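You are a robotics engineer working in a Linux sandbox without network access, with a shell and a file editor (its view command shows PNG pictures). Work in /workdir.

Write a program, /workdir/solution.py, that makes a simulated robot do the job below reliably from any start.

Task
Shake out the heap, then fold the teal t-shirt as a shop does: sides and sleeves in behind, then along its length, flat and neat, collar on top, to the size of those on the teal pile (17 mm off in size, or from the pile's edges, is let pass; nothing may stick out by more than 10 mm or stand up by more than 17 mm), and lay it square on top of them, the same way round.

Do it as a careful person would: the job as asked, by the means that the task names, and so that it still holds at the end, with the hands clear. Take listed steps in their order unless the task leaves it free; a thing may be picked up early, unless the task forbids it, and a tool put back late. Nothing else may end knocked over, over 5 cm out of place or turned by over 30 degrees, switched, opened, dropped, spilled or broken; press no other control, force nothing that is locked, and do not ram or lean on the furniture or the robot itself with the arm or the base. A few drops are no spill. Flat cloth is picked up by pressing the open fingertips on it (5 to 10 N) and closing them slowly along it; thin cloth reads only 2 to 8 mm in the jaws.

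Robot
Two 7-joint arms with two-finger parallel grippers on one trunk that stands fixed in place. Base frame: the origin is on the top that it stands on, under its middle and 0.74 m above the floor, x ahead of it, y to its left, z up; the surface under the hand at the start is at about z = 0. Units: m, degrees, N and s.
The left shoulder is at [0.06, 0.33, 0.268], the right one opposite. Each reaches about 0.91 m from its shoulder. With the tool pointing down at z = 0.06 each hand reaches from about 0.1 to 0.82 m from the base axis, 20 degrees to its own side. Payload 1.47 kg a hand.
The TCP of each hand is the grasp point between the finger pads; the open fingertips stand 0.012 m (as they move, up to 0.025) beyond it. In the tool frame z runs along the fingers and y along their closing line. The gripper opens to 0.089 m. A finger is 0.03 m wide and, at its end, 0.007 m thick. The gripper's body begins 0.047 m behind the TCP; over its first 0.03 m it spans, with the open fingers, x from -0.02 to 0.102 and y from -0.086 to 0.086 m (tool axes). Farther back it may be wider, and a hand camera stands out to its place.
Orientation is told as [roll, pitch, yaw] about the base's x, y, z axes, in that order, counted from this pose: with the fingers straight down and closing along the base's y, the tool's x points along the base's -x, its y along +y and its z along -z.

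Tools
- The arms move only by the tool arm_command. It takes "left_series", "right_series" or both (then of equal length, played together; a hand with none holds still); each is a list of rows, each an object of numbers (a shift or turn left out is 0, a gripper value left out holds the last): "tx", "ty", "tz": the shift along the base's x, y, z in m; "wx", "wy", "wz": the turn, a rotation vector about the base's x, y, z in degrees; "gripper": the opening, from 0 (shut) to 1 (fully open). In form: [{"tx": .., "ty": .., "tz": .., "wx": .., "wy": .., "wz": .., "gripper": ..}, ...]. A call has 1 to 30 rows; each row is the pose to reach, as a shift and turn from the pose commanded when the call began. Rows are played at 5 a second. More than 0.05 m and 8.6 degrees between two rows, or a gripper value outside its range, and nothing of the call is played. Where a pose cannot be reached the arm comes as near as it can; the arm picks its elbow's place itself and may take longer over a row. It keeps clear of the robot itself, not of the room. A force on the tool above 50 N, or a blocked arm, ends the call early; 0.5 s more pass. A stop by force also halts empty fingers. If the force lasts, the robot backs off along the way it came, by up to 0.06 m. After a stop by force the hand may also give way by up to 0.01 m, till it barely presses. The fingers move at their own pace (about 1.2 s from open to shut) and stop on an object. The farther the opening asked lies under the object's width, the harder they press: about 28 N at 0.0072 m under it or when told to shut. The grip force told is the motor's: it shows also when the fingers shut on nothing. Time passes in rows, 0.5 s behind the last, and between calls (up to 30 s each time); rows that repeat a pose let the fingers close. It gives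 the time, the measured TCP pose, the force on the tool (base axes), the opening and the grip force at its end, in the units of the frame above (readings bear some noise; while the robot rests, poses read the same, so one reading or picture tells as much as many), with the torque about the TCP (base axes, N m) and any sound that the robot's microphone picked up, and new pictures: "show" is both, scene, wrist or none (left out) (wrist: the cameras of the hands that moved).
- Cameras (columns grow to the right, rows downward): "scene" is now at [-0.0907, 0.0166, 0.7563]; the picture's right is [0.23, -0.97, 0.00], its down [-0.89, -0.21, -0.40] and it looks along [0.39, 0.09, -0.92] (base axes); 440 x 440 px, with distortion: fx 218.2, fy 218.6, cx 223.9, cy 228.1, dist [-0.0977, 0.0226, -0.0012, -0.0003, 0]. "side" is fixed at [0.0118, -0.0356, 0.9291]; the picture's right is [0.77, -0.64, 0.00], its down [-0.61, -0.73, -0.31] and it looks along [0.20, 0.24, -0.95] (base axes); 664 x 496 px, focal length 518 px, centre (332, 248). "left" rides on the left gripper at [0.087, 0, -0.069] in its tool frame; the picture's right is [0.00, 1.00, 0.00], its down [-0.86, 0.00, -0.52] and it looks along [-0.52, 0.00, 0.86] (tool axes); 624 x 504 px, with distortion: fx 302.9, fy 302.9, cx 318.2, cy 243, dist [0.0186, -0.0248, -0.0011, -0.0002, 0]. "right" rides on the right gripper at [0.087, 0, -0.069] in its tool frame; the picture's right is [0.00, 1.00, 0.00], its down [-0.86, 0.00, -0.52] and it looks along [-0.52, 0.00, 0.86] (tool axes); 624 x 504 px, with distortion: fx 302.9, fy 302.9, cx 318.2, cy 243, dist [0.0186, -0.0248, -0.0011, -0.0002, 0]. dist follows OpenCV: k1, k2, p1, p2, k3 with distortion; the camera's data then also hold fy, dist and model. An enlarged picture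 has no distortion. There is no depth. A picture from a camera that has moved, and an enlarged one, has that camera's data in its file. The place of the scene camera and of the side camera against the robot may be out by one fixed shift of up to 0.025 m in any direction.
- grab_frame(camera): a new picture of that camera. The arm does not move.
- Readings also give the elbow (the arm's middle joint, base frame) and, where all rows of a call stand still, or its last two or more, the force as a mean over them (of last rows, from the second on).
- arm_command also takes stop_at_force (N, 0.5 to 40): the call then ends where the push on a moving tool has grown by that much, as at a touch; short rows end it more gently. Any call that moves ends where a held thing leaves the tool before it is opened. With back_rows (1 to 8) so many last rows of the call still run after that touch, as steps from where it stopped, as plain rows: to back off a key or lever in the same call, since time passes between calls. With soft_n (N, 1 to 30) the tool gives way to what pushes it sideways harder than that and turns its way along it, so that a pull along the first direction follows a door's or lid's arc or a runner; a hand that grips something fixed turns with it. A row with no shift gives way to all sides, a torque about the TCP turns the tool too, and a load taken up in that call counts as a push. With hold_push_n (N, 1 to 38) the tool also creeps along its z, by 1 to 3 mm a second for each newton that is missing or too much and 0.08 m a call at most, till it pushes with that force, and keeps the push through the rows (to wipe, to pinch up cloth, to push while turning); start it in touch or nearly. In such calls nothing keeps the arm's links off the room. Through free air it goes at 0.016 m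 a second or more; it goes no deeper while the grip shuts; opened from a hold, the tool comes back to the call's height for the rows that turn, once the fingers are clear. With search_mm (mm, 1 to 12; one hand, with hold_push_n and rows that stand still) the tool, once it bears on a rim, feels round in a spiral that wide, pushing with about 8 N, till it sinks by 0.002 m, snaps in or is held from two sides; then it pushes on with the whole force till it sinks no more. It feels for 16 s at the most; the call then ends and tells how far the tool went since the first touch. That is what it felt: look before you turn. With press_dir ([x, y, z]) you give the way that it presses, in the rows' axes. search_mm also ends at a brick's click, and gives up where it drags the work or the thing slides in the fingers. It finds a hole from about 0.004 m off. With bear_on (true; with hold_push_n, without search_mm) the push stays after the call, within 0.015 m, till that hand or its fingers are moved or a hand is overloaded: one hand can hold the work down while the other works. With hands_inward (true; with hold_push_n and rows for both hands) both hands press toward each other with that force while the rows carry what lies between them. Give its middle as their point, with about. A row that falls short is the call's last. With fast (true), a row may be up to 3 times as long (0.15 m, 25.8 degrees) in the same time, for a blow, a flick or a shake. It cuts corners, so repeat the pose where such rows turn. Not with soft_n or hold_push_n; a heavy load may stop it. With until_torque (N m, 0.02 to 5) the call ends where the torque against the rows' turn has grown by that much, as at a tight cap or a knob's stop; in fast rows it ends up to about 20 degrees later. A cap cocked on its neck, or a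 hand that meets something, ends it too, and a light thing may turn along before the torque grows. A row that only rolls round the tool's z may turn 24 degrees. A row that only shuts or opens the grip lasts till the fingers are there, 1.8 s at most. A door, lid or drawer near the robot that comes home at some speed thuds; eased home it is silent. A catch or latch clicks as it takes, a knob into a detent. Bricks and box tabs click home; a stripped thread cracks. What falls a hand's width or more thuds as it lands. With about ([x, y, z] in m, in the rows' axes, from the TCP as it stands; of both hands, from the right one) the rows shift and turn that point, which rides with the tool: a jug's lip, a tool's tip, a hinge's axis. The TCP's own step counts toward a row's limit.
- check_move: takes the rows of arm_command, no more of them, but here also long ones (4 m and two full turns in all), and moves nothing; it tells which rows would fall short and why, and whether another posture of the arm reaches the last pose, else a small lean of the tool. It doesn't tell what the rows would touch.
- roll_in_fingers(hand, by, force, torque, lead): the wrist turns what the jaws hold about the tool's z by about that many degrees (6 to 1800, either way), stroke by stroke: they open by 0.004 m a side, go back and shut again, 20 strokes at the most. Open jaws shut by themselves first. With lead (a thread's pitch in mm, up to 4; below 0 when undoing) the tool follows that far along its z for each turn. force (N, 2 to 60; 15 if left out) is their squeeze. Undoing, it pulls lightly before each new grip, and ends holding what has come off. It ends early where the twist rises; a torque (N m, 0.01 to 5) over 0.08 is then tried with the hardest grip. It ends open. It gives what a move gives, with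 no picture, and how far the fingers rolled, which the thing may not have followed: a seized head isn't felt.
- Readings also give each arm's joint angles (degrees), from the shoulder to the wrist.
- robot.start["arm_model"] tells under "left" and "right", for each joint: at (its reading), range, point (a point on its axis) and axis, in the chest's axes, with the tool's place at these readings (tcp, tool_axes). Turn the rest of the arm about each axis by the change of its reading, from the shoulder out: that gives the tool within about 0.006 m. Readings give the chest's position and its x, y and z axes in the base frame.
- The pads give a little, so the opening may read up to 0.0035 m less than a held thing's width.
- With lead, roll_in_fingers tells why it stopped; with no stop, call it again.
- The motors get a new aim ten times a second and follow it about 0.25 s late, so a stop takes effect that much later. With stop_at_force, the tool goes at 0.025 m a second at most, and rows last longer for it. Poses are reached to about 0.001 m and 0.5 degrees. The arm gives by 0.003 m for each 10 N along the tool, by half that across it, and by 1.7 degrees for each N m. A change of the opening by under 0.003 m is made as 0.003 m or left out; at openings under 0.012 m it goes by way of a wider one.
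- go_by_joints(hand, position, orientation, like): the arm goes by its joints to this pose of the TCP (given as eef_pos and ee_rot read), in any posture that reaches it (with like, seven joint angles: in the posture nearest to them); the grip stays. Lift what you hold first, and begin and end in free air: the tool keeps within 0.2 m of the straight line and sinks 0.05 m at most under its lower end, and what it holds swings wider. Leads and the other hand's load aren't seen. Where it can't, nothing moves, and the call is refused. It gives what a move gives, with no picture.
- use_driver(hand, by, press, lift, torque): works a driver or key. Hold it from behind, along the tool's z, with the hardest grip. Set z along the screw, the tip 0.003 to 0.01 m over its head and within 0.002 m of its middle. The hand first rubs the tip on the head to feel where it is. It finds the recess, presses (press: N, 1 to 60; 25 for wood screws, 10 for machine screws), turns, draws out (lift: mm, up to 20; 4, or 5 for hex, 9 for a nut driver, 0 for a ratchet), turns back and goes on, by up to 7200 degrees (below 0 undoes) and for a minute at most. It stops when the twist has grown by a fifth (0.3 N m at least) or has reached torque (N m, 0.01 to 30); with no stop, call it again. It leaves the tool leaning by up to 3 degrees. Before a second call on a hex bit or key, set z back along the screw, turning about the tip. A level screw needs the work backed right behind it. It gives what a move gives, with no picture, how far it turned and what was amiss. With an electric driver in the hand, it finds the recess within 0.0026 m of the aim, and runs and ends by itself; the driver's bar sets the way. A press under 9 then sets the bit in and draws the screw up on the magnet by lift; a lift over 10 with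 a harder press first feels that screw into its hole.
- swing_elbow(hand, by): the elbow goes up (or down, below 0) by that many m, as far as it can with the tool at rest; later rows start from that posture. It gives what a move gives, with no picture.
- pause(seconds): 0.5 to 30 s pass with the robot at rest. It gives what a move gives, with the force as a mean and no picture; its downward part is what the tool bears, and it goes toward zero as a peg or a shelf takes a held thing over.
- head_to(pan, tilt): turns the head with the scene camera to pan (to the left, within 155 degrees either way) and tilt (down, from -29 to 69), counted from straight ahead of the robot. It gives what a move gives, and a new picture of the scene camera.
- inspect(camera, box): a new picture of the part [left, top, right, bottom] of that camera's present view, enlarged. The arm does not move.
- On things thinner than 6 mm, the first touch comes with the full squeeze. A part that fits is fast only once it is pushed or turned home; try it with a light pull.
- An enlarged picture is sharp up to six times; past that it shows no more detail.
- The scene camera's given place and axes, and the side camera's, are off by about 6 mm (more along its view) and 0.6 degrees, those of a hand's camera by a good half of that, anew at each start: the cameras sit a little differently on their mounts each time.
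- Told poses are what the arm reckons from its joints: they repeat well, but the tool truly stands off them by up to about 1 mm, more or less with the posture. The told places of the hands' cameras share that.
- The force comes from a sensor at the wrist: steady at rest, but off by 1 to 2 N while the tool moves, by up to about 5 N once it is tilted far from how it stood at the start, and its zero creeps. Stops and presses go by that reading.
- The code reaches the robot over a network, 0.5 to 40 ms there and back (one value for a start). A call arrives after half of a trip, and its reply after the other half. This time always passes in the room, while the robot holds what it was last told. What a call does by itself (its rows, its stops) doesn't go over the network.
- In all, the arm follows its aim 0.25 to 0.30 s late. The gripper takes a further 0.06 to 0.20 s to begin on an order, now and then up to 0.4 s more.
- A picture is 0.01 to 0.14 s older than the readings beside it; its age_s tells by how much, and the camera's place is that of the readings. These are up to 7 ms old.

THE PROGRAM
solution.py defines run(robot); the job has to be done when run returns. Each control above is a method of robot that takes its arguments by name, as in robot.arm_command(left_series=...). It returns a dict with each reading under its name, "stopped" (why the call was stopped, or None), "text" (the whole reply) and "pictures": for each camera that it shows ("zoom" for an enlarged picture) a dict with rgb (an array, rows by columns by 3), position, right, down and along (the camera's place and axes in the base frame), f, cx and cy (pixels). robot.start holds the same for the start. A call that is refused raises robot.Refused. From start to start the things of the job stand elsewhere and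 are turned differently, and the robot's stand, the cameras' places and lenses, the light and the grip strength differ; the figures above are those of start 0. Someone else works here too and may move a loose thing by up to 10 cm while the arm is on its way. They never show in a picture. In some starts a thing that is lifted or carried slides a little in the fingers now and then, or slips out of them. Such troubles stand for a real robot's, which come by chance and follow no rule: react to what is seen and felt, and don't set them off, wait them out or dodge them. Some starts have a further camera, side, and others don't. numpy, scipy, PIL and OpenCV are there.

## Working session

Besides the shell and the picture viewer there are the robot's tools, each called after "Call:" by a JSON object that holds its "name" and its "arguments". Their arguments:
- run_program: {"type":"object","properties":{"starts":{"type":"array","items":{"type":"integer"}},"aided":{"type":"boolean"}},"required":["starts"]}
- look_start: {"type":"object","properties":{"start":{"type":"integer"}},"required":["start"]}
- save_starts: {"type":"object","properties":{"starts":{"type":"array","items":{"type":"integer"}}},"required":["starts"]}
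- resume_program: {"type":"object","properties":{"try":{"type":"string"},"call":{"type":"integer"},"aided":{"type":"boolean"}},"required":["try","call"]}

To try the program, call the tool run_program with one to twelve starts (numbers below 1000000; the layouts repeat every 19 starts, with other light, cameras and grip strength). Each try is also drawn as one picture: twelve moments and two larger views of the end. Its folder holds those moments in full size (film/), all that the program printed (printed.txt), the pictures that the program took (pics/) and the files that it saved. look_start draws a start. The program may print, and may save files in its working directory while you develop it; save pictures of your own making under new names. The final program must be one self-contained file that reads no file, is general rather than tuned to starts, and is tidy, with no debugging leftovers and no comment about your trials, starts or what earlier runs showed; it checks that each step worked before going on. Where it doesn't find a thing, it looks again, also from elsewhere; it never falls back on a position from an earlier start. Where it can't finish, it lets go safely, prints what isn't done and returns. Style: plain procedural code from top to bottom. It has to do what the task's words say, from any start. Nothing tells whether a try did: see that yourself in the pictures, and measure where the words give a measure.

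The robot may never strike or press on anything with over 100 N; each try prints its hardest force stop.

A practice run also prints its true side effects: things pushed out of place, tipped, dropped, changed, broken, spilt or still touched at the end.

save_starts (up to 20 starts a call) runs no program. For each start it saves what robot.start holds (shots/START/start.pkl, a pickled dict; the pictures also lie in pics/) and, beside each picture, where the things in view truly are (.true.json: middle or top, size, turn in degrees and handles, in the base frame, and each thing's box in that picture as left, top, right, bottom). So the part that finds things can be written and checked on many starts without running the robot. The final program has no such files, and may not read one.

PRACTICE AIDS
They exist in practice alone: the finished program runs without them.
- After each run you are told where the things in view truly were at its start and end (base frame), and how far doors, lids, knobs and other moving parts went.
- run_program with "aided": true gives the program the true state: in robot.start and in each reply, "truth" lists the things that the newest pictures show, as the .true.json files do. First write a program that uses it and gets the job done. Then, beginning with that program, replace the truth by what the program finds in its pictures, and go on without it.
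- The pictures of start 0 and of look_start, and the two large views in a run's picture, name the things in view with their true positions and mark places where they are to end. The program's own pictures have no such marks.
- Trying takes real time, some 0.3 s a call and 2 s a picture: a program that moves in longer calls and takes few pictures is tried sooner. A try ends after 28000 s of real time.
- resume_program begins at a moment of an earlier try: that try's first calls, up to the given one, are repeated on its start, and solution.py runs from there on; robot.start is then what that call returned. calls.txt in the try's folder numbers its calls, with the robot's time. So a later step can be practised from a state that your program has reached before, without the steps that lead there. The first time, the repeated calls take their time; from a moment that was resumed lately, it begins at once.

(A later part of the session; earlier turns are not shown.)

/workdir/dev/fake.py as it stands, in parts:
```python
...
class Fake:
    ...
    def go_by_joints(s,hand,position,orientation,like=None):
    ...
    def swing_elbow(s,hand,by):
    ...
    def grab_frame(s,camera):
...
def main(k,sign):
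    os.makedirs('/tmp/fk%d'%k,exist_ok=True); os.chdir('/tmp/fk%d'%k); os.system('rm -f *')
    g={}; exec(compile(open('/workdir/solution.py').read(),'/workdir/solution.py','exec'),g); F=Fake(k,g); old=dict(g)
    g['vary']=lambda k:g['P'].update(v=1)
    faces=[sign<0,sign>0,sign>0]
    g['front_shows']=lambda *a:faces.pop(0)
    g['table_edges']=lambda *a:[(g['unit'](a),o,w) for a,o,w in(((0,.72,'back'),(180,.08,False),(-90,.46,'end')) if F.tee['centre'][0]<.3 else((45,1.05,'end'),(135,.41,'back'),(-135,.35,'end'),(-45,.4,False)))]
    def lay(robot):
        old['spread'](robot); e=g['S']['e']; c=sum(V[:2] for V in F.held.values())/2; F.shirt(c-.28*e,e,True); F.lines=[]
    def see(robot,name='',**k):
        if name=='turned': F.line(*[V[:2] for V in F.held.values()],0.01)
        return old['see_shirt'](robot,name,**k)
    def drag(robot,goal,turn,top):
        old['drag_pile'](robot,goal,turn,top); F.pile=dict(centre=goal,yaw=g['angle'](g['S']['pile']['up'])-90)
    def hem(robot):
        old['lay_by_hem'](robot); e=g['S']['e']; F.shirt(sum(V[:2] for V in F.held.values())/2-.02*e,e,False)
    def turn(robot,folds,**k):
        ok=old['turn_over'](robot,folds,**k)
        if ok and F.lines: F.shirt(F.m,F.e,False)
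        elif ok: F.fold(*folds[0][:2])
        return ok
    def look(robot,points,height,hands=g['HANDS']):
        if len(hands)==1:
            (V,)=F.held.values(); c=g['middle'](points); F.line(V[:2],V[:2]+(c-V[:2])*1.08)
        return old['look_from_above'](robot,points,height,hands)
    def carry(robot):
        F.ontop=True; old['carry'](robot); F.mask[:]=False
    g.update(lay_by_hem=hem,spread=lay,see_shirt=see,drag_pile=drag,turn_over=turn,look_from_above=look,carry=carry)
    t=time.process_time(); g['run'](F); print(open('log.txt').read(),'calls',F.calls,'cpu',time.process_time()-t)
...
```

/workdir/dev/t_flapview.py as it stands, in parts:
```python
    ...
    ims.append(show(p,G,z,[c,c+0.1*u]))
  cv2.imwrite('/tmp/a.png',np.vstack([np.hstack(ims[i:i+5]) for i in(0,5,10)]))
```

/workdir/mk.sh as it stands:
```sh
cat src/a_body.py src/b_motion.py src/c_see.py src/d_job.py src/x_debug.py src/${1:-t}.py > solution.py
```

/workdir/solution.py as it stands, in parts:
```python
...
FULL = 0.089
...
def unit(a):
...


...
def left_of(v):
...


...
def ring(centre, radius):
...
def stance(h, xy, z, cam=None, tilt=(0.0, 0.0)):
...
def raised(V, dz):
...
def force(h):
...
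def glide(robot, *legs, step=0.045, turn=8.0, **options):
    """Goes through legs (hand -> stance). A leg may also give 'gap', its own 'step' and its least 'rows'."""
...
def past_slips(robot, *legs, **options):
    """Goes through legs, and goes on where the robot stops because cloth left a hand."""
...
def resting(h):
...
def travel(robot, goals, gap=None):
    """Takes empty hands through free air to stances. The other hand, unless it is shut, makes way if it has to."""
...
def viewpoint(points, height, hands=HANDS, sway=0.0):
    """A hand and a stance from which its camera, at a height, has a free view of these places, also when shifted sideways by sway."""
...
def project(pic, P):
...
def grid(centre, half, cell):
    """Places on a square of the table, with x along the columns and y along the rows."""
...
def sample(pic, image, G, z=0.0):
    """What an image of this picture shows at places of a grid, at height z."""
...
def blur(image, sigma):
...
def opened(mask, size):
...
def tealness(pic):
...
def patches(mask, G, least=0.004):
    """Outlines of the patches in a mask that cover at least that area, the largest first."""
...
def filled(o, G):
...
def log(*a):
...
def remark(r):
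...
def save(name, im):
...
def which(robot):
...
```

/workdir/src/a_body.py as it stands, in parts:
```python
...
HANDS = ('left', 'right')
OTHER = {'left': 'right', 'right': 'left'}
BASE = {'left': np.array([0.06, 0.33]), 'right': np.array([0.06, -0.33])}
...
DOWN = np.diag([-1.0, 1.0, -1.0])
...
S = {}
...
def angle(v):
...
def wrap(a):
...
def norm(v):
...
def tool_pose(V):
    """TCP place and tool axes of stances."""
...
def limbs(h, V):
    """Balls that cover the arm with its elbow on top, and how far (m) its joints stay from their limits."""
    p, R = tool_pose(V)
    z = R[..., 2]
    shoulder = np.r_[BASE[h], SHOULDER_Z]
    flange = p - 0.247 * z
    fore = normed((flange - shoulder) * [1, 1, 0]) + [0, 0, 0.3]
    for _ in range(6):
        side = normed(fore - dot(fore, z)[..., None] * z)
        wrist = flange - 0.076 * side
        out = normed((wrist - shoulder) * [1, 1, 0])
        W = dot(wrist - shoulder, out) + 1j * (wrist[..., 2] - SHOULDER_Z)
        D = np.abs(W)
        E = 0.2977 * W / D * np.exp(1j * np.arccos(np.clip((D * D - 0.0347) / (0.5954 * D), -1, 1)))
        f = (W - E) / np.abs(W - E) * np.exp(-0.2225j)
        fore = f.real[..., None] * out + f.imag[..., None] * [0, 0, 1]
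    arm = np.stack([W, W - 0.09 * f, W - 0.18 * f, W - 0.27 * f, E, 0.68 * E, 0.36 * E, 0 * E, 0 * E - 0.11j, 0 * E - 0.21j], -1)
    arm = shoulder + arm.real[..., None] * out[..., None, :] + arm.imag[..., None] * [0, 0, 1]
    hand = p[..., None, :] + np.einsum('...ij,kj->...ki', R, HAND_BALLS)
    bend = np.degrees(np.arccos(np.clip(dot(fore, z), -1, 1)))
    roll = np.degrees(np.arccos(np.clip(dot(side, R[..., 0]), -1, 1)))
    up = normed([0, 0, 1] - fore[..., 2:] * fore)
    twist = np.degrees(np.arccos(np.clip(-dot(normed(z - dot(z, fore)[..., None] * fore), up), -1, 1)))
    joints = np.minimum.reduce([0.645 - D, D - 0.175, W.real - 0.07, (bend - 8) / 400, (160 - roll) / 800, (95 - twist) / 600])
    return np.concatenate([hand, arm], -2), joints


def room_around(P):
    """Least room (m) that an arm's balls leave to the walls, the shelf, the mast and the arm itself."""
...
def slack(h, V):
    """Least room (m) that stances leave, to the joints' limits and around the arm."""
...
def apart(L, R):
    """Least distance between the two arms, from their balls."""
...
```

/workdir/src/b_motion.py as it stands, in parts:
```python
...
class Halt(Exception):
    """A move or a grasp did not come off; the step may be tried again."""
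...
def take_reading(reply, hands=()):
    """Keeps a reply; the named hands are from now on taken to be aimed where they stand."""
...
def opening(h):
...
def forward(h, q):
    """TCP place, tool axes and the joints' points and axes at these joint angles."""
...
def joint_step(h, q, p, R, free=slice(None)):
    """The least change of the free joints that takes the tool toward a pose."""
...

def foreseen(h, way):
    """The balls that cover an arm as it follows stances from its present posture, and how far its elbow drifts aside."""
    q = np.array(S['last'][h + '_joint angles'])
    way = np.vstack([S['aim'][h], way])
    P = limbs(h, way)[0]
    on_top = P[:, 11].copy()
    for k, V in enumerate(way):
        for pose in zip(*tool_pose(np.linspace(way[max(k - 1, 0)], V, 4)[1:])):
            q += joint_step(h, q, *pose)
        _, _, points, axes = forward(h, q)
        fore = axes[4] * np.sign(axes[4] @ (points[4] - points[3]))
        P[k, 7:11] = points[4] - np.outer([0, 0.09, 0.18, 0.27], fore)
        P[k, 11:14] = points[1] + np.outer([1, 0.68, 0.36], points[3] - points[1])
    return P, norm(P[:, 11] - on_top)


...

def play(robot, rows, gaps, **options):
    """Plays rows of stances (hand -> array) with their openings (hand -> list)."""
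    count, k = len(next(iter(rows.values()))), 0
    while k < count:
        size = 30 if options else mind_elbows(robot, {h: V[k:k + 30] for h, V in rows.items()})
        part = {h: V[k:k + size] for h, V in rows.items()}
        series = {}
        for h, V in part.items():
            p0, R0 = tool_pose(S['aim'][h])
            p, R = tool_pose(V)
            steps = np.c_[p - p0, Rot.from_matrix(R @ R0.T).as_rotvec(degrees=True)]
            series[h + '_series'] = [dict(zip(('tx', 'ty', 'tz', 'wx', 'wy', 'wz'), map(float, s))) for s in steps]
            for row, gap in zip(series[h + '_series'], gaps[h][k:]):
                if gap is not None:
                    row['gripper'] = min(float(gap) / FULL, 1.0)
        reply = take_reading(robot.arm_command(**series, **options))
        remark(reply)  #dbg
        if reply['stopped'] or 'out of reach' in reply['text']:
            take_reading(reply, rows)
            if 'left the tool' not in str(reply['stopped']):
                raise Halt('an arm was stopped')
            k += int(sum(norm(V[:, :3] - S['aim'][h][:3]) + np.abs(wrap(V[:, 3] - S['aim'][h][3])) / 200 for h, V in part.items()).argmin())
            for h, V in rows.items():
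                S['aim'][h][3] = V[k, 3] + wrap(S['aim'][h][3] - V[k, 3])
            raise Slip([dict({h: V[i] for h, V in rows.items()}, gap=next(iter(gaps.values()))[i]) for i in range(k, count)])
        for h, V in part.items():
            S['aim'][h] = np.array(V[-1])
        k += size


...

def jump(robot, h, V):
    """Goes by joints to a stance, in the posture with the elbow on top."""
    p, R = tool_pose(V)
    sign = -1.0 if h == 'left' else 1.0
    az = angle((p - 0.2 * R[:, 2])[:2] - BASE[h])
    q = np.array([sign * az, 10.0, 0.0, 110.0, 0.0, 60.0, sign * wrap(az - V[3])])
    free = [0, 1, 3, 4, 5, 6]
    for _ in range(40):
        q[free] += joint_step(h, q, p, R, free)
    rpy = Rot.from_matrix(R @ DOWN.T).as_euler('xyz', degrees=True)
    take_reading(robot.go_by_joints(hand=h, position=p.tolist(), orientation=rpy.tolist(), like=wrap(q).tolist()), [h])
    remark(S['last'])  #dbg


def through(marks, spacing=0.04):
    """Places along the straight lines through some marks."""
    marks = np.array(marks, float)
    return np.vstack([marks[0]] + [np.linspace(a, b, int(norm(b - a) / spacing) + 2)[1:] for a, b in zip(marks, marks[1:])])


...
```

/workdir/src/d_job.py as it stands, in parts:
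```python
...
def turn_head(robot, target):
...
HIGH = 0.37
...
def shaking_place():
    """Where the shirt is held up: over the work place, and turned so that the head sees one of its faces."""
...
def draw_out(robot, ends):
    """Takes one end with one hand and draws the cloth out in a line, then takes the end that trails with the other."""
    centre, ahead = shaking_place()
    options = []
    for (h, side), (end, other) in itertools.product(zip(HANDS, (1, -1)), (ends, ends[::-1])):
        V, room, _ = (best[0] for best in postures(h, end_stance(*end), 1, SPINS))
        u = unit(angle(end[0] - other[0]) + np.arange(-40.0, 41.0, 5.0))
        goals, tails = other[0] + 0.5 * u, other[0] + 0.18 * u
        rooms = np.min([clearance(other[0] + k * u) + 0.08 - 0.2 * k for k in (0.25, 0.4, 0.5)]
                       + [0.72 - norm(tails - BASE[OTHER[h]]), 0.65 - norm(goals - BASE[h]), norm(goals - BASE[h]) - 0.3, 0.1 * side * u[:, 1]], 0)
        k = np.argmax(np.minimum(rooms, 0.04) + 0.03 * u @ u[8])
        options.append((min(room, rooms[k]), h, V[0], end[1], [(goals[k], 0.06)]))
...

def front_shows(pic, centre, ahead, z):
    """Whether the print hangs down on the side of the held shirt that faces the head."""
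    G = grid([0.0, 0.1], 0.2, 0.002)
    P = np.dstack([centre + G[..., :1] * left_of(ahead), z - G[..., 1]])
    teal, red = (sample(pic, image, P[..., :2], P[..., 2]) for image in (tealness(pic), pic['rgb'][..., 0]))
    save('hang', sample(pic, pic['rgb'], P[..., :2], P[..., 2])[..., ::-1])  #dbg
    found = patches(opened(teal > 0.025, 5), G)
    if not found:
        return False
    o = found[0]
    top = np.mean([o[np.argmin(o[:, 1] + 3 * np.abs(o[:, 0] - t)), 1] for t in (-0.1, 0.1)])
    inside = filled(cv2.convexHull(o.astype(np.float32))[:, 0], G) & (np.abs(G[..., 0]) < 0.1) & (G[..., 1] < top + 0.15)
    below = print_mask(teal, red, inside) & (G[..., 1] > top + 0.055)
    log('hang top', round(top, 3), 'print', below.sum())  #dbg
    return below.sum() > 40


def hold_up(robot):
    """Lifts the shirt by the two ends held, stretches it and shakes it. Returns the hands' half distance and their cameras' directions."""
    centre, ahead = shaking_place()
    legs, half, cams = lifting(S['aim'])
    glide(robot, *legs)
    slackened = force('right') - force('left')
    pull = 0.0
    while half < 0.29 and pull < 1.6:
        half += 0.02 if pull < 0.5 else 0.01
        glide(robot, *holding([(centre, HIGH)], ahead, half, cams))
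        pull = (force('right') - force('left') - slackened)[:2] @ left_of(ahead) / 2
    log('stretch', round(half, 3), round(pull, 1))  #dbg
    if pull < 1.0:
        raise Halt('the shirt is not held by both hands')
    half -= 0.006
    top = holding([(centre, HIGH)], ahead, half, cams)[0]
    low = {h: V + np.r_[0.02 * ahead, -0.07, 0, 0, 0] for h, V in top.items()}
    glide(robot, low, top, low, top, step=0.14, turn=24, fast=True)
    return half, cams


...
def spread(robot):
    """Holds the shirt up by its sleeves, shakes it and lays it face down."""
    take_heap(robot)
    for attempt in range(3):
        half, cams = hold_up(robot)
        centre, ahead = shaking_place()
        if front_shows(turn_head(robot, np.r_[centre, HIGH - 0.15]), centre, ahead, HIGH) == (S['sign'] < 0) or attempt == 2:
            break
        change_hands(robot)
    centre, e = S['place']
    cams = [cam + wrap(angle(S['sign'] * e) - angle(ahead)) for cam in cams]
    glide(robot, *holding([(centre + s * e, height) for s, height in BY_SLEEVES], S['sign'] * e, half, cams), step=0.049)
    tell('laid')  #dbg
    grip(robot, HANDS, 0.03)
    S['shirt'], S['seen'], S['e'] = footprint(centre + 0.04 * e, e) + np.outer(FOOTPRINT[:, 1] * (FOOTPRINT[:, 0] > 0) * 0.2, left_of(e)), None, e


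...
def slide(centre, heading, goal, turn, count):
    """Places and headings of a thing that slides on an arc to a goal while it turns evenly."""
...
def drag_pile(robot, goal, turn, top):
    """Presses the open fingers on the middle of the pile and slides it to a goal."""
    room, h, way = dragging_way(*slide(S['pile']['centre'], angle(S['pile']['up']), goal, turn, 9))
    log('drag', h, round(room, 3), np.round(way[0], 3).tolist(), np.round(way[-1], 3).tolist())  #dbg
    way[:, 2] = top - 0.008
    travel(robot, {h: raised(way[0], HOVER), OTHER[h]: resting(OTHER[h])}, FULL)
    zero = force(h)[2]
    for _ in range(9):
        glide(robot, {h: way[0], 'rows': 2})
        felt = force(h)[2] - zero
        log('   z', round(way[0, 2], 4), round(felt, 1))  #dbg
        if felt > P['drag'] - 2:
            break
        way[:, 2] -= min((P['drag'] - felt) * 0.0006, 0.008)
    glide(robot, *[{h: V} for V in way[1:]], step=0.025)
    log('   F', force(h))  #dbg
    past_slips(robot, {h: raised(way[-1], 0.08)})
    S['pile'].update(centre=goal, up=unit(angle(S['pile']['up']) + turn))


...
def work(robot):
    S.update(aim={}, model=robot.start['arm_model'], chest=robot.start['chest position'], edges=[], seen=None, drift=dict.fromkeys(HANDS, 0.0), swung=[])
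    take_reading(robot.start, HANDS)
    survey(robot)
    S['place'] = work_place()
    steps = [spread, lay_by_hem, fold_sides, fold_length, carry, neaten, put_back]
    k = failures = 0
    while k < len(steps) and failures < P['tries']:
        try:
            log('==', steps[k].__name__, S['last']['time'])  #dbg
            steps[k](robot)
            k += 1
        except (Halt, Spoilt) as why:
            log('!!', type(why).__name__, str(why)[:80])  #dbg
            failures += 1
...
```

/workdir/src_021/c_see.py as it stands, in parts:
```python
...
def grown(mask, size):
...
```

View /workdir/runs/022_start11/film.png

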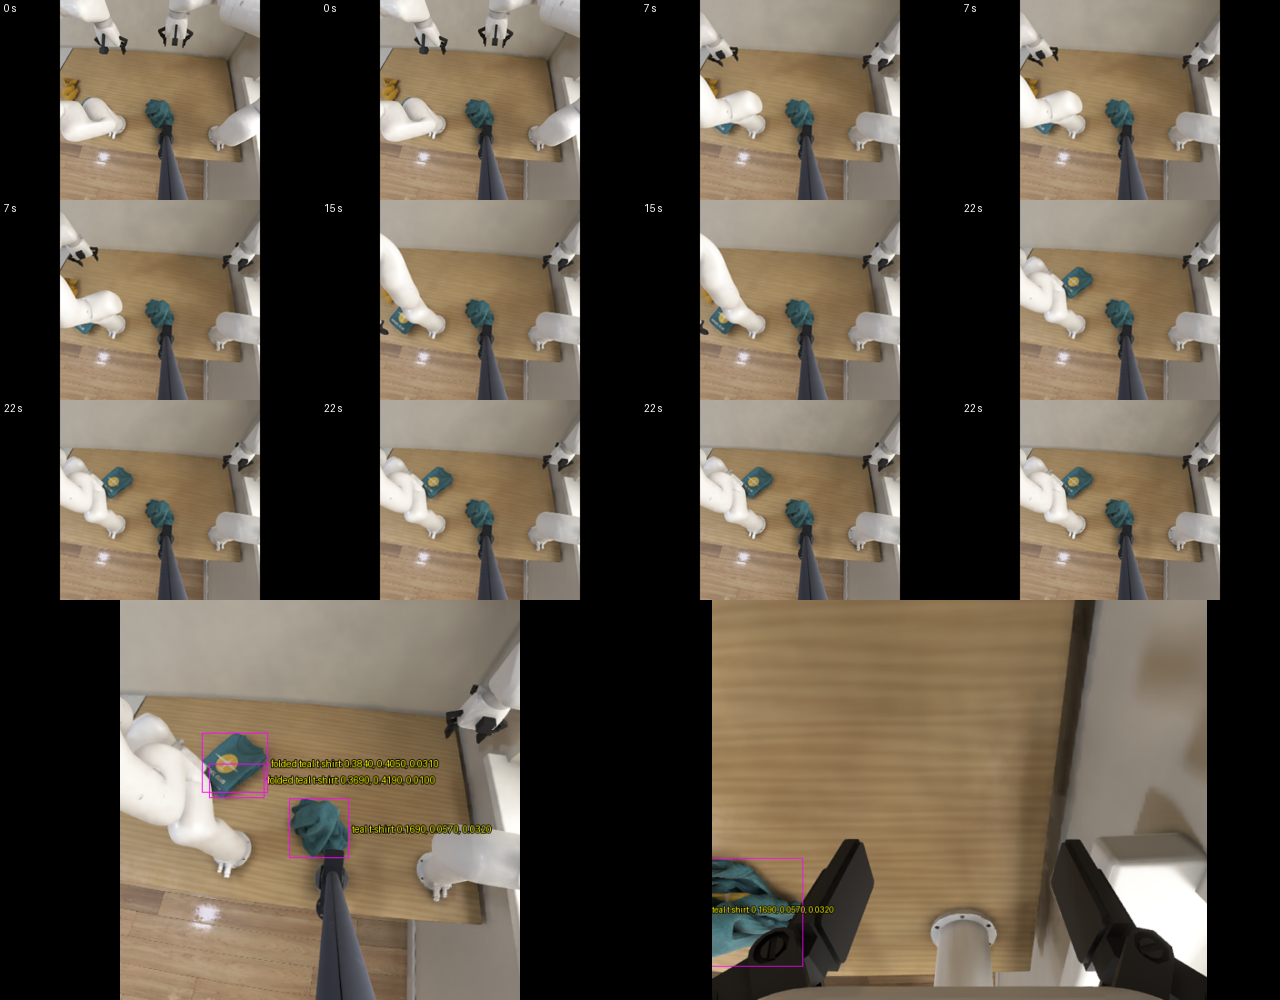

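```bash
cd /workdir
python3 - <<'EOF'
a=open('src/a_body.py').read()
a=a.replace("[0.645 - D, D - 0.175, W.real - 0.07,","[0.645 - D, (D - 0.175) / 1.5, (W.real - 0.07) / 2,")
open('src/a_body.py','w').write(a)
b=open('src/b_motion.py').read()
old=b[b.index('def foreseen(h, way):'):b.index('def play(robot, rows')]
new='''def upright_posture(h, V):
    """Joint angles for a stance, with the elbow on top."""
    p, R = tool_pose(V)
    sign = -1.0 if h == 'left' else 1.0
    az = angle((p - 0.2 * R[:, 2])[:2] - BASE[h])
    q = np.array([sign * az, 10.0, 0.0, 110.0, 0.0, 60.0, sign * wrap(az - V[3])])
    free = [0, 1, 3, 4, 5, 6]
    for _ in range(40):
        q[free] += joint_step(h, q, p, R, free)
    return wrap(q)


def jump(robot, h, V):
    """Goes by joints to a stance, in the posture with the elbow on top."""
    p, R = tool_pose(V)
    rpy = Rot.from_matrix(R @ DOWN.T).as_euler('xyz', degrees=True)
    reply = take_reading(robot.go_by_joints(hand=h, position=p.tolist(), orientation=rpy.tolist(), like=upright_posture(h, V).tolist()))
    remark(reply)  #dbg
    S['aim'][h] = V
    if reply['stopped']:
        take_reading(reply, [h])
        raise Halt('an arm was stopped')


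def centre_elbow(robot, h):
    """Brings an elbow back on top: by the joints where the hand may sway as much as that takes, else by a swing."""
    V = S['aim'][h]
    sway = max(min(0.25 * V[2], slack(h, V)), 0.003) if opening(h) > 0.012 else 0.004
    for swung in (False, True):
        halfway = (np.array(S['last'][h + '_joint angles']) + upright_posture(h, V)) / 2
        if V[2] > 0.04 and norm(forward(h, halfway)[0] - tool_pose(V)[0]) < sway:
            try:
                return jump(robot, h, V)
            except robot.Refused as why:  #dbg
                log('      refused', why)  #dbg
            except robot.Refused:
                pass
        if not swung:
            take_reading(robot.swing_elbow(hand=h, by=0.15))


def foreseen(h, way):
    """The balls that cover an arm as it follows stances: with the elbow on top, and as it drifts from its present posture."""
    q = np.array(S['last'][h + '_joint angles'])
    way = np.vstack([S['aim'][h], way])
    on_top = limbs(h, way)[0]
    P = on_top.copy()
    for k, V in enumerate(way):
        for pose in zip(*tool_pose(np.linspace(way[max(k - 1, 0)], V, 4)[1:])):
            q += joint_step(h, q, *pose)
        _, _, points, axes = forward(h, q)
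        fore = axes[4] * np.sign(axes[4] @ (points[4] - points[3]))
        P[k, 7:11] = points[4] - np.outer([0, 0.09, 0.18, 0.27], fore)
        P[k, 11:14] = points[1] + np.outer([1, 0.68, 0.36], points[3] - points[1])
    return on_top, P


def mind_elbows(robot, rows):
    """Brings elbows back on top that are about to drift too near to something. Returns how many rows can then be played."""
    count = len(next(iter(rows.values())))
    centred = []
    while True:
        balls = {h: foreseen(h, rows.get(h, np.zeros((0, 6)))) for h in HANDS}
        safe = {}
        for h in rows:
            drift = norm(balls[h][0][:, 11] - balls[h][1][:, 11])
            planned, room = (np.minimum(room_around(P), apart(P, balls[OTHER[h]][1])) for P in balls[h])
            S['drift'][h] = drift[0] if h in centred else min(S['drift'][h], drift[0])
            bad = drift > S['drift'][h] + np.where(room < np.minimum(planned - 0.008, 0.02), 0.012, 0.11)
            safe[h] = int(np.argmax(np.r_[bad[1:], True]))
            if h in centred or safe[h] < 2 and safe[h] < count: log('      elbow', h, S['last']['time'], np.round(drift[:3], 3), np.round(room[:3], 3))  #dbg
        due = [h for h in rows if safe[h] < min(2, count) and h not in centred]
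        if not due:
            return min(max(min(safe.values()), 2), count)
        centre_elbow(robot, due[0])
        centred.append(due[0])


'''
b=b.replace(old,new)
i=b.rindex('def jump(robot, h, V):'); j=b.index('def through(marks')
b=b[:i]+b[j:]
open('src/b_motion.py','w').write(b)
d=open('src/d_job.py').read()
d=d.replace(", swung=[])",")")
open('src/d_job.py','w').write(d)
EOF
cat > /tmp/f.py <<'EOF'
import glob,cv2,numpy as np
g={}; exec(open('/workdir/solution.py').read(),g); globals().update(g)
G=grid([0.0,0.1],0.2,0.002); ims=[]
for f in sorted(glob.glob('/workdir/runs/0[12]*/m*_hang.png')):
    rgb=cv2.imread(f)[...,::-1].astype('f4')
    if rgb.shape[0]!=201: continue
    r,gr,b=blur(rgb,0.8).transpose(2,0,1)
    teal=(np.minimum(gr,1.25*b)-r)/(gr+r+20)
    found=patches(opened(teal>0.025,5),G)
    o=found[0]
    top=np.mean([o[np.argmin(o[:,1]+3*np.abs(o[:,0]-t)),1] for t in(-0.1,0.1)])
    inside=filled(cv2.convexHull(o.astype(np.float32))[:,0],G)&(np.abs(G[...,0])<0.1)&(G[...,1]>top+0.005)&(G[...,1]<top+0.15)
    yellow=inside&(r>1.25*b)&(r>1.3*np.median(r[inside]))
    bottom=np.percentile(G[yellow][:,1],99) if yellow.sum()>20 else top+0.02
    x=np.median(G[yellow][:,0]) if yellow.sum()>20 else 0
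    rows=(G[:,0,1]>bottom+0.014)&(G[:,0,1]<bottom+0.06); cols=np.abs(G[0,:,0]-x)<0.05
    prof=(r/(gr+1))[rows][:,cols].mean(1); p2=np.log(r[rows][:,cols].mean(1))
    k=np.argmax(p2-np.maximum(p2[0],np.median(p2)))
    s=p2[k]-max(p2[:k+1].min(),p2[k:].min())
    s2=max(prof[k]-max(prof[:k+1].min(),prof[k:].min()) for k in range(len(prof)))
    print(f[14:],round(bottom-top,3),round(s,2),round(s2,3))
    im=np.ascontiguousarray(rgb[20:140,30:170,::-1]).astype('u1'); cv2.putText(im,'%.2f %.3f'%(s,s2),(2,115),0,0.5,(0,0,255),1); ims.append(im)
while len(ims)%10: ims.append(0*ims[0])
cv2.imwrite('/tmp/a.png',np.vstack([np.hstack(ims[i:i+10]) for i in range(0,len(ims),10)]))
EOF
sh mk.sh; python3 /tmp/f.py >/dev/null
```

```text
(no output)
```

View /tmp/a.png

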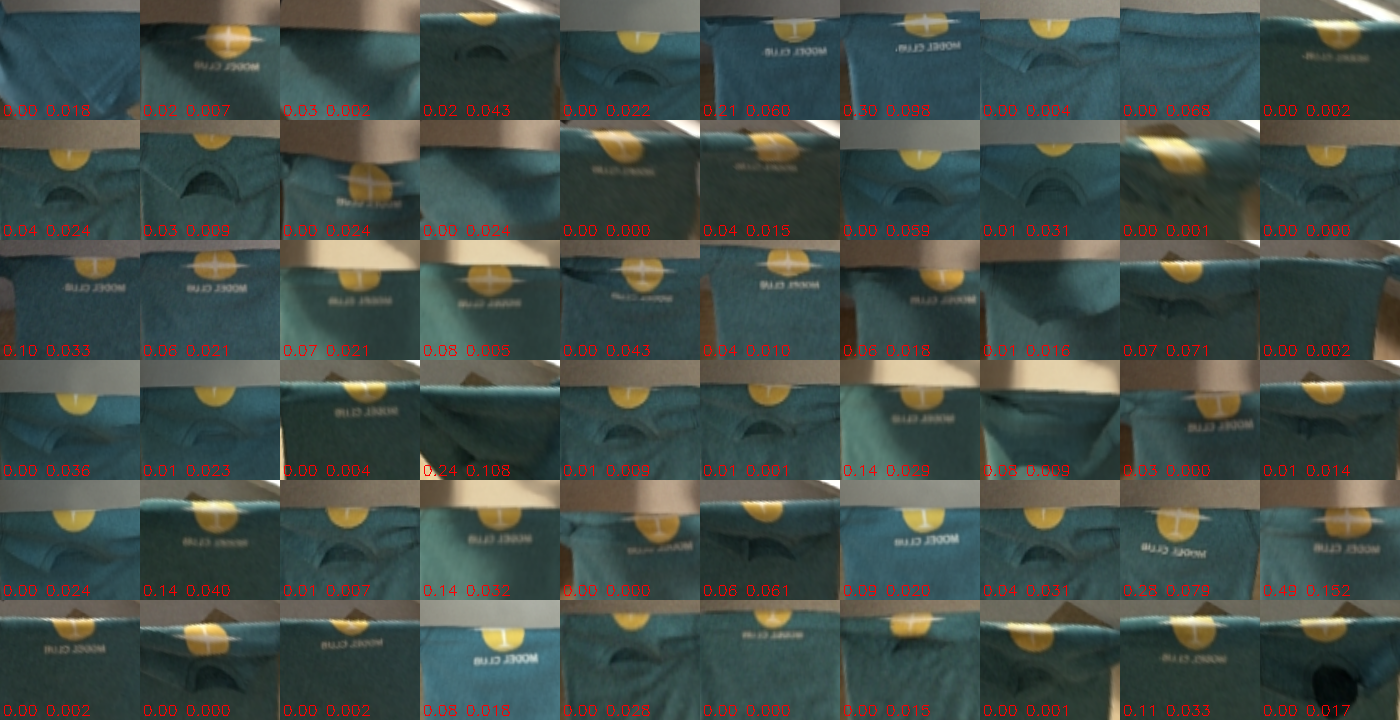

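```bash
cd /workdir && python3 - <<'EOF'
s=open('/tmp/f.py').read()
i=s.index("    rows=(G[:,0,1]"); j=s.index("    print(f[14:]")
s=s[:i]+'''    light=np.log(r+5); ridge=light-cv2.morphologyEx(light,cv2.MORPH_OPEN,np.ones((17,1),np.uint8))
    pale=r/(gr+5); pale=pale-cv2.morphologyEx(pale,cv2.MORPH_OPEN,np.ones((17,1),np.uint8))
    band=(G[...,1]>bottom+0.006)&(G[...,1]<bottom+0.045)&(np.abs(G[...,0]-x)<0.05)&~grown(yellow,5)
    s=np.median((np.minimum(ridge,3*pale)*band).max(0)[band.any(0)]); s2=np.percentile((np.minimum(ridge,3*pale)*band).max(0)[band.any(0)],30)
'''+s[j:]
open('/tmp/f.py','w').write(s)
EOF
python3 /tmp/f.py >/dev/null
```

```text
(no output)
```

View /tmp/a.png

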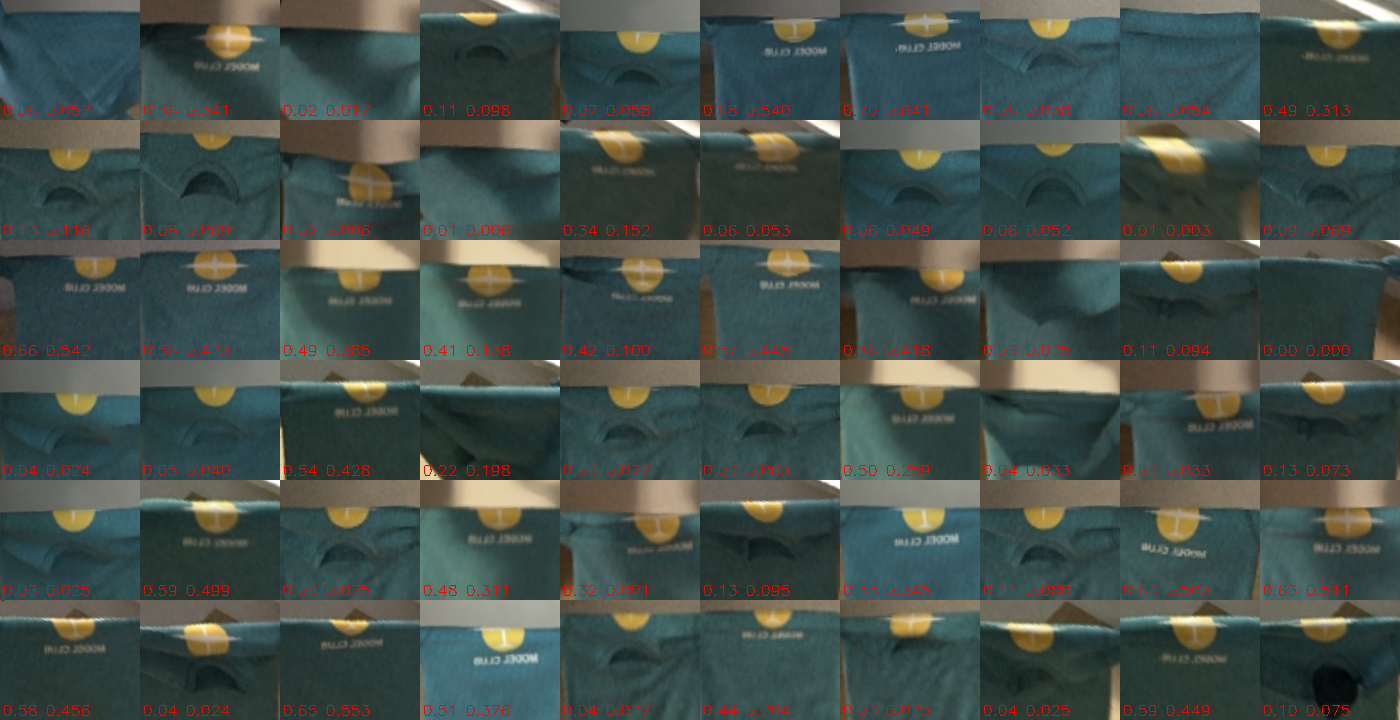

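```bash
cd /workdir && python3 - <<'EOF'
d=open('src/d_job.py').read()
old=d[d.index("def front_shows("):d.index("def hold_up(")]
new='''def lettering(rgb, G):
    """How plainly pale lettering shows under the disc, in an upright view of the hanging shirt (G: sideways, downward)."""
    r, g, b = blur(rgb, 0.8).transpose(2, 0, 1)
    found = patches(opened(tealness(dict(rgb=rgb)) > 0.025, 5), G)
    if not found:
        return 0.0
    o = found[0]
    top = np.mean([o[np.argmin(o[:, 1] + 3 * np.abs(o[:, 0] - t)), 1] for t in (-0.1, 0.1)])
    inside = filled(cv2.convexHull(o.astype(np.float32))[:, 0], G) & (np.abs(G[..., 0]) < 0.1) & (np.abs(G[..., 1] - top - 0.08) < 0.075)
    disc = opened(inside & (r > 1.4 * b) & (r > 1.3 * np.median(r[inside])), 7)
    x, bottom = (np.median(G[disc][:, 0]), G[disc][:, 1].max()) if disc.any() else (0.0, top + 0.02)
    bright, pale = (cv2.morphologyEx(image, cv2.MORPH_TOPHAT, np.ones((17, 1), np.uint8)) for image in (np.log(r + 5), 3 * r / (g + 5)))
    band = (np.abs(G[..., 1] - bottom - 0.024) < 0.022) & (np.abs(G[..., 0] - x) < 0.05) & ~grown(disc, 7)
    return np.median((np.minimum(bright, pale) * band).max(0)[band.any(0)])


def front_shows(robot):
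    """Whether the front of the held shirt faces the head."""
    centre, ahead = shaking_place()
    G = grid([0.0, 0.1], 0.2, 0.002)
    places = np.dstack([centre + G[..., :1] * left_of(ahead), HIGH - G[..., 1]])
    pic = turn_head(robot, np.r_[centre, HIGH - 0.15])
    uv = np.clip(project(pic, places).reshape(-1, 2), 0, np.array(pic['rgb'].shape[1::-1]) - 1)
    pic = robot.inspect(camera='scene', box=[int(a) for a in np.r_[uv.min(0), uv.max(0)]])['pictures']['zoom']
    rgb = sample(pic, pic['rgb'], places[..., :2], places[..., 2])
    save('hang', rgb[..., ::-1])  #dbg
    log('lettering', round(lettering(rgb, G), 2))  #dbg
    return lettering(rgb, G) > 0.27


'''
d=d.replace(old,new)
d=d.replace('''        centre, ahead = shaking_place()
        if front_shows(turn_head(robot, np.r_[centre, HIGH - 0.15]), centre, ahead, HIGH) == (S['sign'] < 0) or attempt == 2:''','''        if front_shows(robot) == (S['sign'] < 0) or attempt == 2:''')
d=d.replace("angle(S['sign'] * e) - angle(ahead)) for cam","angle(S['sign'] * e) - angle(shaking_place()[1])) for cam")
open('src/d_job.py','w').write(d)
open('src/t_push2.py','w').write('''

P = dict(drag=20)


def pile_truth(robot, c):
    h, V = viewpoint(ring(c, 0.16), 0.42, ['left'])
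    travel(robot, {h: V}, FULL)
    r = robot.grab_frame(camera='left')
    save('p', r['pictures']['left']['rgb'][::2, ::2, ::-1])
    T = sorted([t for t in r['truth'] if t['name'].startswith('folded')], key=lambda t: -t['centre'][2])
    c, a = np.array(T[0]['centre'][:2]), T[0]['yaw'] + 90.0
    rel = np.array(T[-1]['centre'][:2]) - c
    log('PILE', S['last']['time'], np.round(c, 3), a, 'lower', np.round([rel @ unit(a), rel @ unit(a + 90)], 3), T[-1]['yaw'] - T[0]['yaw'])
    S['pile'] = dict(centre=c, up=unit(a), length=0.229, width=0.189, top=0.04)
    return c, a


def push(robot, c, a, C, A, lean, step):
    Cs, As = slide(c, a, C, A - a, 9)
    n = -unit(As)
    beta = wrap(angle(C - c) - angle(n[4]))
    t = np.clip(-0.115 * np.tan(np.radians(beta)) - 0.0064 * np.radians(A - a) / norm(C - c), -0.035, 0.035)
    log('push', np.round(C, 3), round(A), 't', round(t, 3), 'beta', round(beta), 'turn', round(A - a), 'lean', lean)
    back = 0.1145 + 0.03 * np.cos(np.radians(lean)) - 0.0125 * np.sin(np.radians(lean))
    p = Cs - back * n + t * left_of(n)
    V = np.c_[p, np.full(len(p), 0.003 - 0.0125 * np.cos(np.radians(lean))), As, lean * n]
    V[:, 3] += stance('left', V[0], 0, V[0, 3])[3] - V[0, 3]
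    first = V[0] - np.r_[0.03 * n[0], 0, 0, 0, 0]
    log('   slack', np.round(slack('left', V), 3))
    travel(robot, {'left': raised(first, 0.1)}, FULL)
    glide(robot, {'left': first, 'rows': 3})
    log('   F', force('left'))
    for part in (V[:3], V[3:6], V[6:]):
        glide(robot, *[{'left': W} for W in part], step=step)
        log('   F', force('left'))
    past_slips(robot, {'left': V[-1] - np.r_[0.015 * n[-1], 0, 0, 0, 0]}, {'left': V[-1] - np.r_[0.02 * n[-1], -0.1, 0, 0, 0]})


def run(robot):
    try:
        k = which(robot)
        S.update(aim={}, model=robot.start['arm_model'], chest=robot.start['chest position'], seen=None, drift=dict.fromkeys(HANDS, 0.0))
        S['edges'] = [(unit(a), o, w) for a, o, w in ((0., .72, 'back'), (180., .08, False), (-90., .46, 'end'))]
        take_reading(robot.start, HANDS)
        for h in HANDS[::-1]:
            jump(robot, h, resting(h))
        c0, a0 = c, a = pile_truth(robot, np.array([0.13, 0.53]))
        for beta, turn, N, lean in {0: ((-22, 0, 16, 15), (-12, -20, 12, 10)), 11: ((-5, 0, 16, 15), (0, -10, 20, 20)), 16: ((-30, -50, 16, 15), (-20, -60, 20, 15))}[k]:
            P['drag'] = N
            drag_pile(robot, c + 0.29 * unit(a + beta + turn / 2), turn, 0.04)
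            c, a = pile_truth(robot, S['pile']['centre'])
            push(robot, c, a, c0, a0, lean, 0.02)
            c, a = pile_truth(robot, c0)
    except Exception:
        log(traceback.format_exc())
''')
d=open('src/d_job.py').read()
d=d.replace("min((P['drag'] - felt) * 0.0006, 0.008)","min((P['drag'] - felt) * 0.0005, 0.007 if felt < 2 else 0.004)")
d=d.replace("if felt > P['drag'] - 2:","if felt > P['drag'] - 1.5:")
open('src/d_job.py','w').write(d)
EOF
sh mk.sh; python3 - <<'EOF'
import glob,cv2,numpy as np
g={}; exec(open('/workdir/solution.py').read(),g); globals().update(g)
G=grid([0.0,0.1],0.2,0.002)
v=[lettering(rgb,G) for f in sorted(glob.glob('/workdir/runs/0[12]*/m*_hang.png')) for rgb in [cv2.imread(f)[...,::-1].astype('f4')] if rgb.shape[0]==201]
print(np.round(v,2).reshape(-1,10))
EOF
python3 dev/fake.py 0 -1 | grep -v "press\|pinched\|^over" | cut -c1-150 | tail -32; sh mk.sh t_push2
```

```text
[[0.06 0.56 0.02 0.11 0.07 0.68 0.7  0.06 0.07 0.49]
 [0.13 0.08 0.02 0.02 0.34 0.06 0.06 0.06 0.01 0.09]
 [0.66 0.56 0.49 0.41 0.42 0.57 0.56 0.03 0.11 0.07]
 [0.04 0.05 0.54 0.22 0.09 0.09 0.5  0.04 0.09 0.13]
 [0.03 0.59 0.09 0.48 0.32 0.13 0.55 0.11 0.63 0.63]
 [0.58 0.04 0.65 0.51 0.04 0.44 0.03 0.04 0.59 0.11]]
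   z 0.0212 19.4
   F [ 0.          0.         19.44000028]
      elbow left 157.5 [0.093 0.12  0.151] [0.115 0.1   0.087]
      elbow left 160.5 [0.    0.018 0.041] [0.15  0.15  0.152]
pile {'centre': [0.36, 0.38], 'up': [0.952, -0.306], 'length': 0.229, 'width': 0.182, 'top': 0.036, 'disc': [0.334, 0.388]} -17.8
carry 0.025 {'left': ([0.419, 0.069, 0.001, 90.0, -0.0, -10.0], [0.279, 0.485, 0.048, 72.181, -3.06, -9.52]), 'right': ([0.419, -0.075, 0.001, 90.0, 0
      elbow right 174.3 [0.027 0.029] [0.027 0.017]
      elbow right 177.3 [0.    0.003] [0.032 0.026]
down t 178.0 | l [0.275, 0.475, 0.075] F0.0 gap 0.005 q[-29, -18, -8, 162, 4, 43, 31] | r [0.234, 0.345, 0.077] F0.0 gap 0.005 q[76, 40, 0, 95, -2, 19
      ROOM [ 0.028  0.029 -0.004] 178.00000000000009 ['work', 'carry', 'carry', 'past_slips', 'glide']
== neaten 180.3
      elbow left 183.8 [0.11  0.126 0.143] [0.118 0.116 0.114]
      elbow right 183.8 [0.036 0.052 0.066] [ 0.021  0.003 -0.009]
      elbow left 186.8 [0.    0.014 0.029] [0.12  0.122 0.125]
      elbow right 186.8 [0.036 0.052 0.066] [ 0.021  0.003 -0.009]
      elbow left 189.8 [0.    0.014 0.029] [0.12  0.122 0.125]
      elbow right 189.8 [0.    0.004 0.01 ] [0.056 0.05  0.047]
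relief piled median 0.000 p95 0.000 p99.5 0.000
== put_back 192.0
drag left 0.025 [0.36, 0.38, 0.02, 72.181, -7.65, -23.801] [0.12, 0.52, 0.02, 81.09, -3.872, -24.698]
   z 0.048 0.0
   z 0.041 0.0
   z 0.034 0.0
   z 0.027 9.0
   z 0.023 16.2
   z 0.0211 19.6
   F [ 0.          0.         19.62000028]
      elbow left 202.8 [0.068 0.097 0.114] [0.074 0.114 0.122]
      elbow left 204.0 [0.013 0.021 0.026] [0.074 0.114 0.122]
relief patted median 0.000 p95 0.000 p99.5 0.000
end t 209.8 | l [0.377, 0.513, 0.225] F0.0 gap 0.089 q[-38, -23, 7, 141, 3, 57, -3] | r [0.425, -0.349, 0.225] F0.0 gap 0.089 q[5, -23, -7, 141, -3, 5
 calls 104 cpu 9.814217842
```

Call:
{"name": "run_program", "arguments": {"starts": [0,11,16], "aided": true}}

```text
start 0: the program ran to its end; ended at 84 s after 55 calls; force stops 0; side effects: none; picture: runs/027_start0/film.png
truly, at the start (base frame, m): teal t-shirt middle [0.169, 0.057, 0.032], its own corners (two of the hem, then the upper outer ends) [[0.165, 0.136, 0.001], [0.174, 0.064, 0.001], [0.071, 0.008, 0.001], [0.246, 0.112, 0.001]], the middle of its top edge [0.147, -0.027, 0.005], 20% lying open
truly, at the end (base frame, m): teal t-shirt middle [0.169, 0.057, 0.032], its own corners (two of the hem, then the upper outer ends) [[0.165, 0.136, 0.001], [0.174, 0.064, 0.001], [0.071, 0.008, 0.001], [0.246, 0.112, 0.001]], the middle of its top edge [0.147, -0.027, 0.005], 20% lying open; folded teal t-shirt middle [0.131, 0.538, 0.031], turned -99.0 degrees; folded teal t-shirt middle [0.132, 0.53, 0.01], turned -102.0 degrees; duster middle [0.281, 0.764, 0.018], its own corners [[0.374, 0.816, 0.005], [0.371, 0.729, 0.01], [0.189, 0.758, 0.001], [0.242, 0.85, 0.001]], 25% lying open

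start 11: the program ran to its end; ended at 59 s after 39 calls; force stops 1, the hardest at 50 N; side effects: tee pile was pushed out of place; tee pile is still touched; picture: runs/027_start11/film.png
truly, at the start (base frame, m): teal t-shirt middle [0.169, 0.057, 0.032], its own corners (two of the hem, then the upper outer ends) [[0.165, 0.136, 0.001], [0.174, 0.064, 0.001], [0.071, 0.008, 0.001], [0.246, 0.112, 0.001]], the middle of its top edge [0.147, -0.027, 0.005], 20% lying open; folded teal t-shirt middle [0.098, 0.528, 0.031], turned -117.0 degrees
truly, at the end (base frame, m): teal t-shirt middle [0.169, 0.057, 0.032], its own corners (two of the hem, then the upper outer ends) [[0.165, 0.136, 0.001], [0.174, 0.064, 0.001], [0.071, 0.008, 0.001], [0.246, 0.112, 0.001]], the middle of its top edge [0.147, -0.027, 0.005], 20% lying open; folded teal t-shirt middle [0.273, 0.448, 0.028], turned -116.0 degrees; folded teal t-shirt middle [0.276, 0.455, 0.01], turned -118.0 degrees; duster middle [0.281, 0.764, 0.018], its own corners [[0.375, 0.816, 0.005], [0.372, 0.729, 0.01], [0.19, 0.757, 0.001], [0.243, 0.85, 0.001]], 25% lying open

start 16: the program ran to its end; ended at 23 s after 14 calls; force stops 1, the hardest at 50 N; side effects: tee pile is still touched; picture: runs/027_start16/film.png
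truly, at the start (base frame, m): teal t-shirt middle [0.151, 0.063, 0.032], its own corners (two of the hem, then the upper outer ends) [[0.155, -0.016, 0.001], [0.146, 0.056, 0.001], [0.249, 0.112, 0.001], [0.074, 0.008, 0.001]], the middle of its top edge [0.173, 0.147, 0.005], 20% lying open; folded teal t-shirt middle [0.104, 0.534, 0.031], turned -59.0 degrees
truly, at the end (base frame, m): teal t-shirt middle [0.151, 0.063, 0.032], its own corners (two of the hem, then the upper outer ends) [[0.155, -0.016, 0.001], [0.146, 0.056, 0.001], [0.249, 0.112, 0.001], [0.074, 0.008, 0.001]], the middle of its top edge [0.173, 0.147, 0.005], 20% lying open; folded teal t-shirt middle [0.107, 0.534, 0.029], turned -59.0 degrees; folded teal t-shirt middle [0.112, 0.539, 0.01], turned -62.0 degrees; duster middle [0.281, 0.764, 0.018], its own corners [[0.375, 0.816, 0.005], [0.372, 0.729, 0.01], [0.19, 0.757, 0.001], [0.243, 0.85, 0.001]], 25% lying open
```

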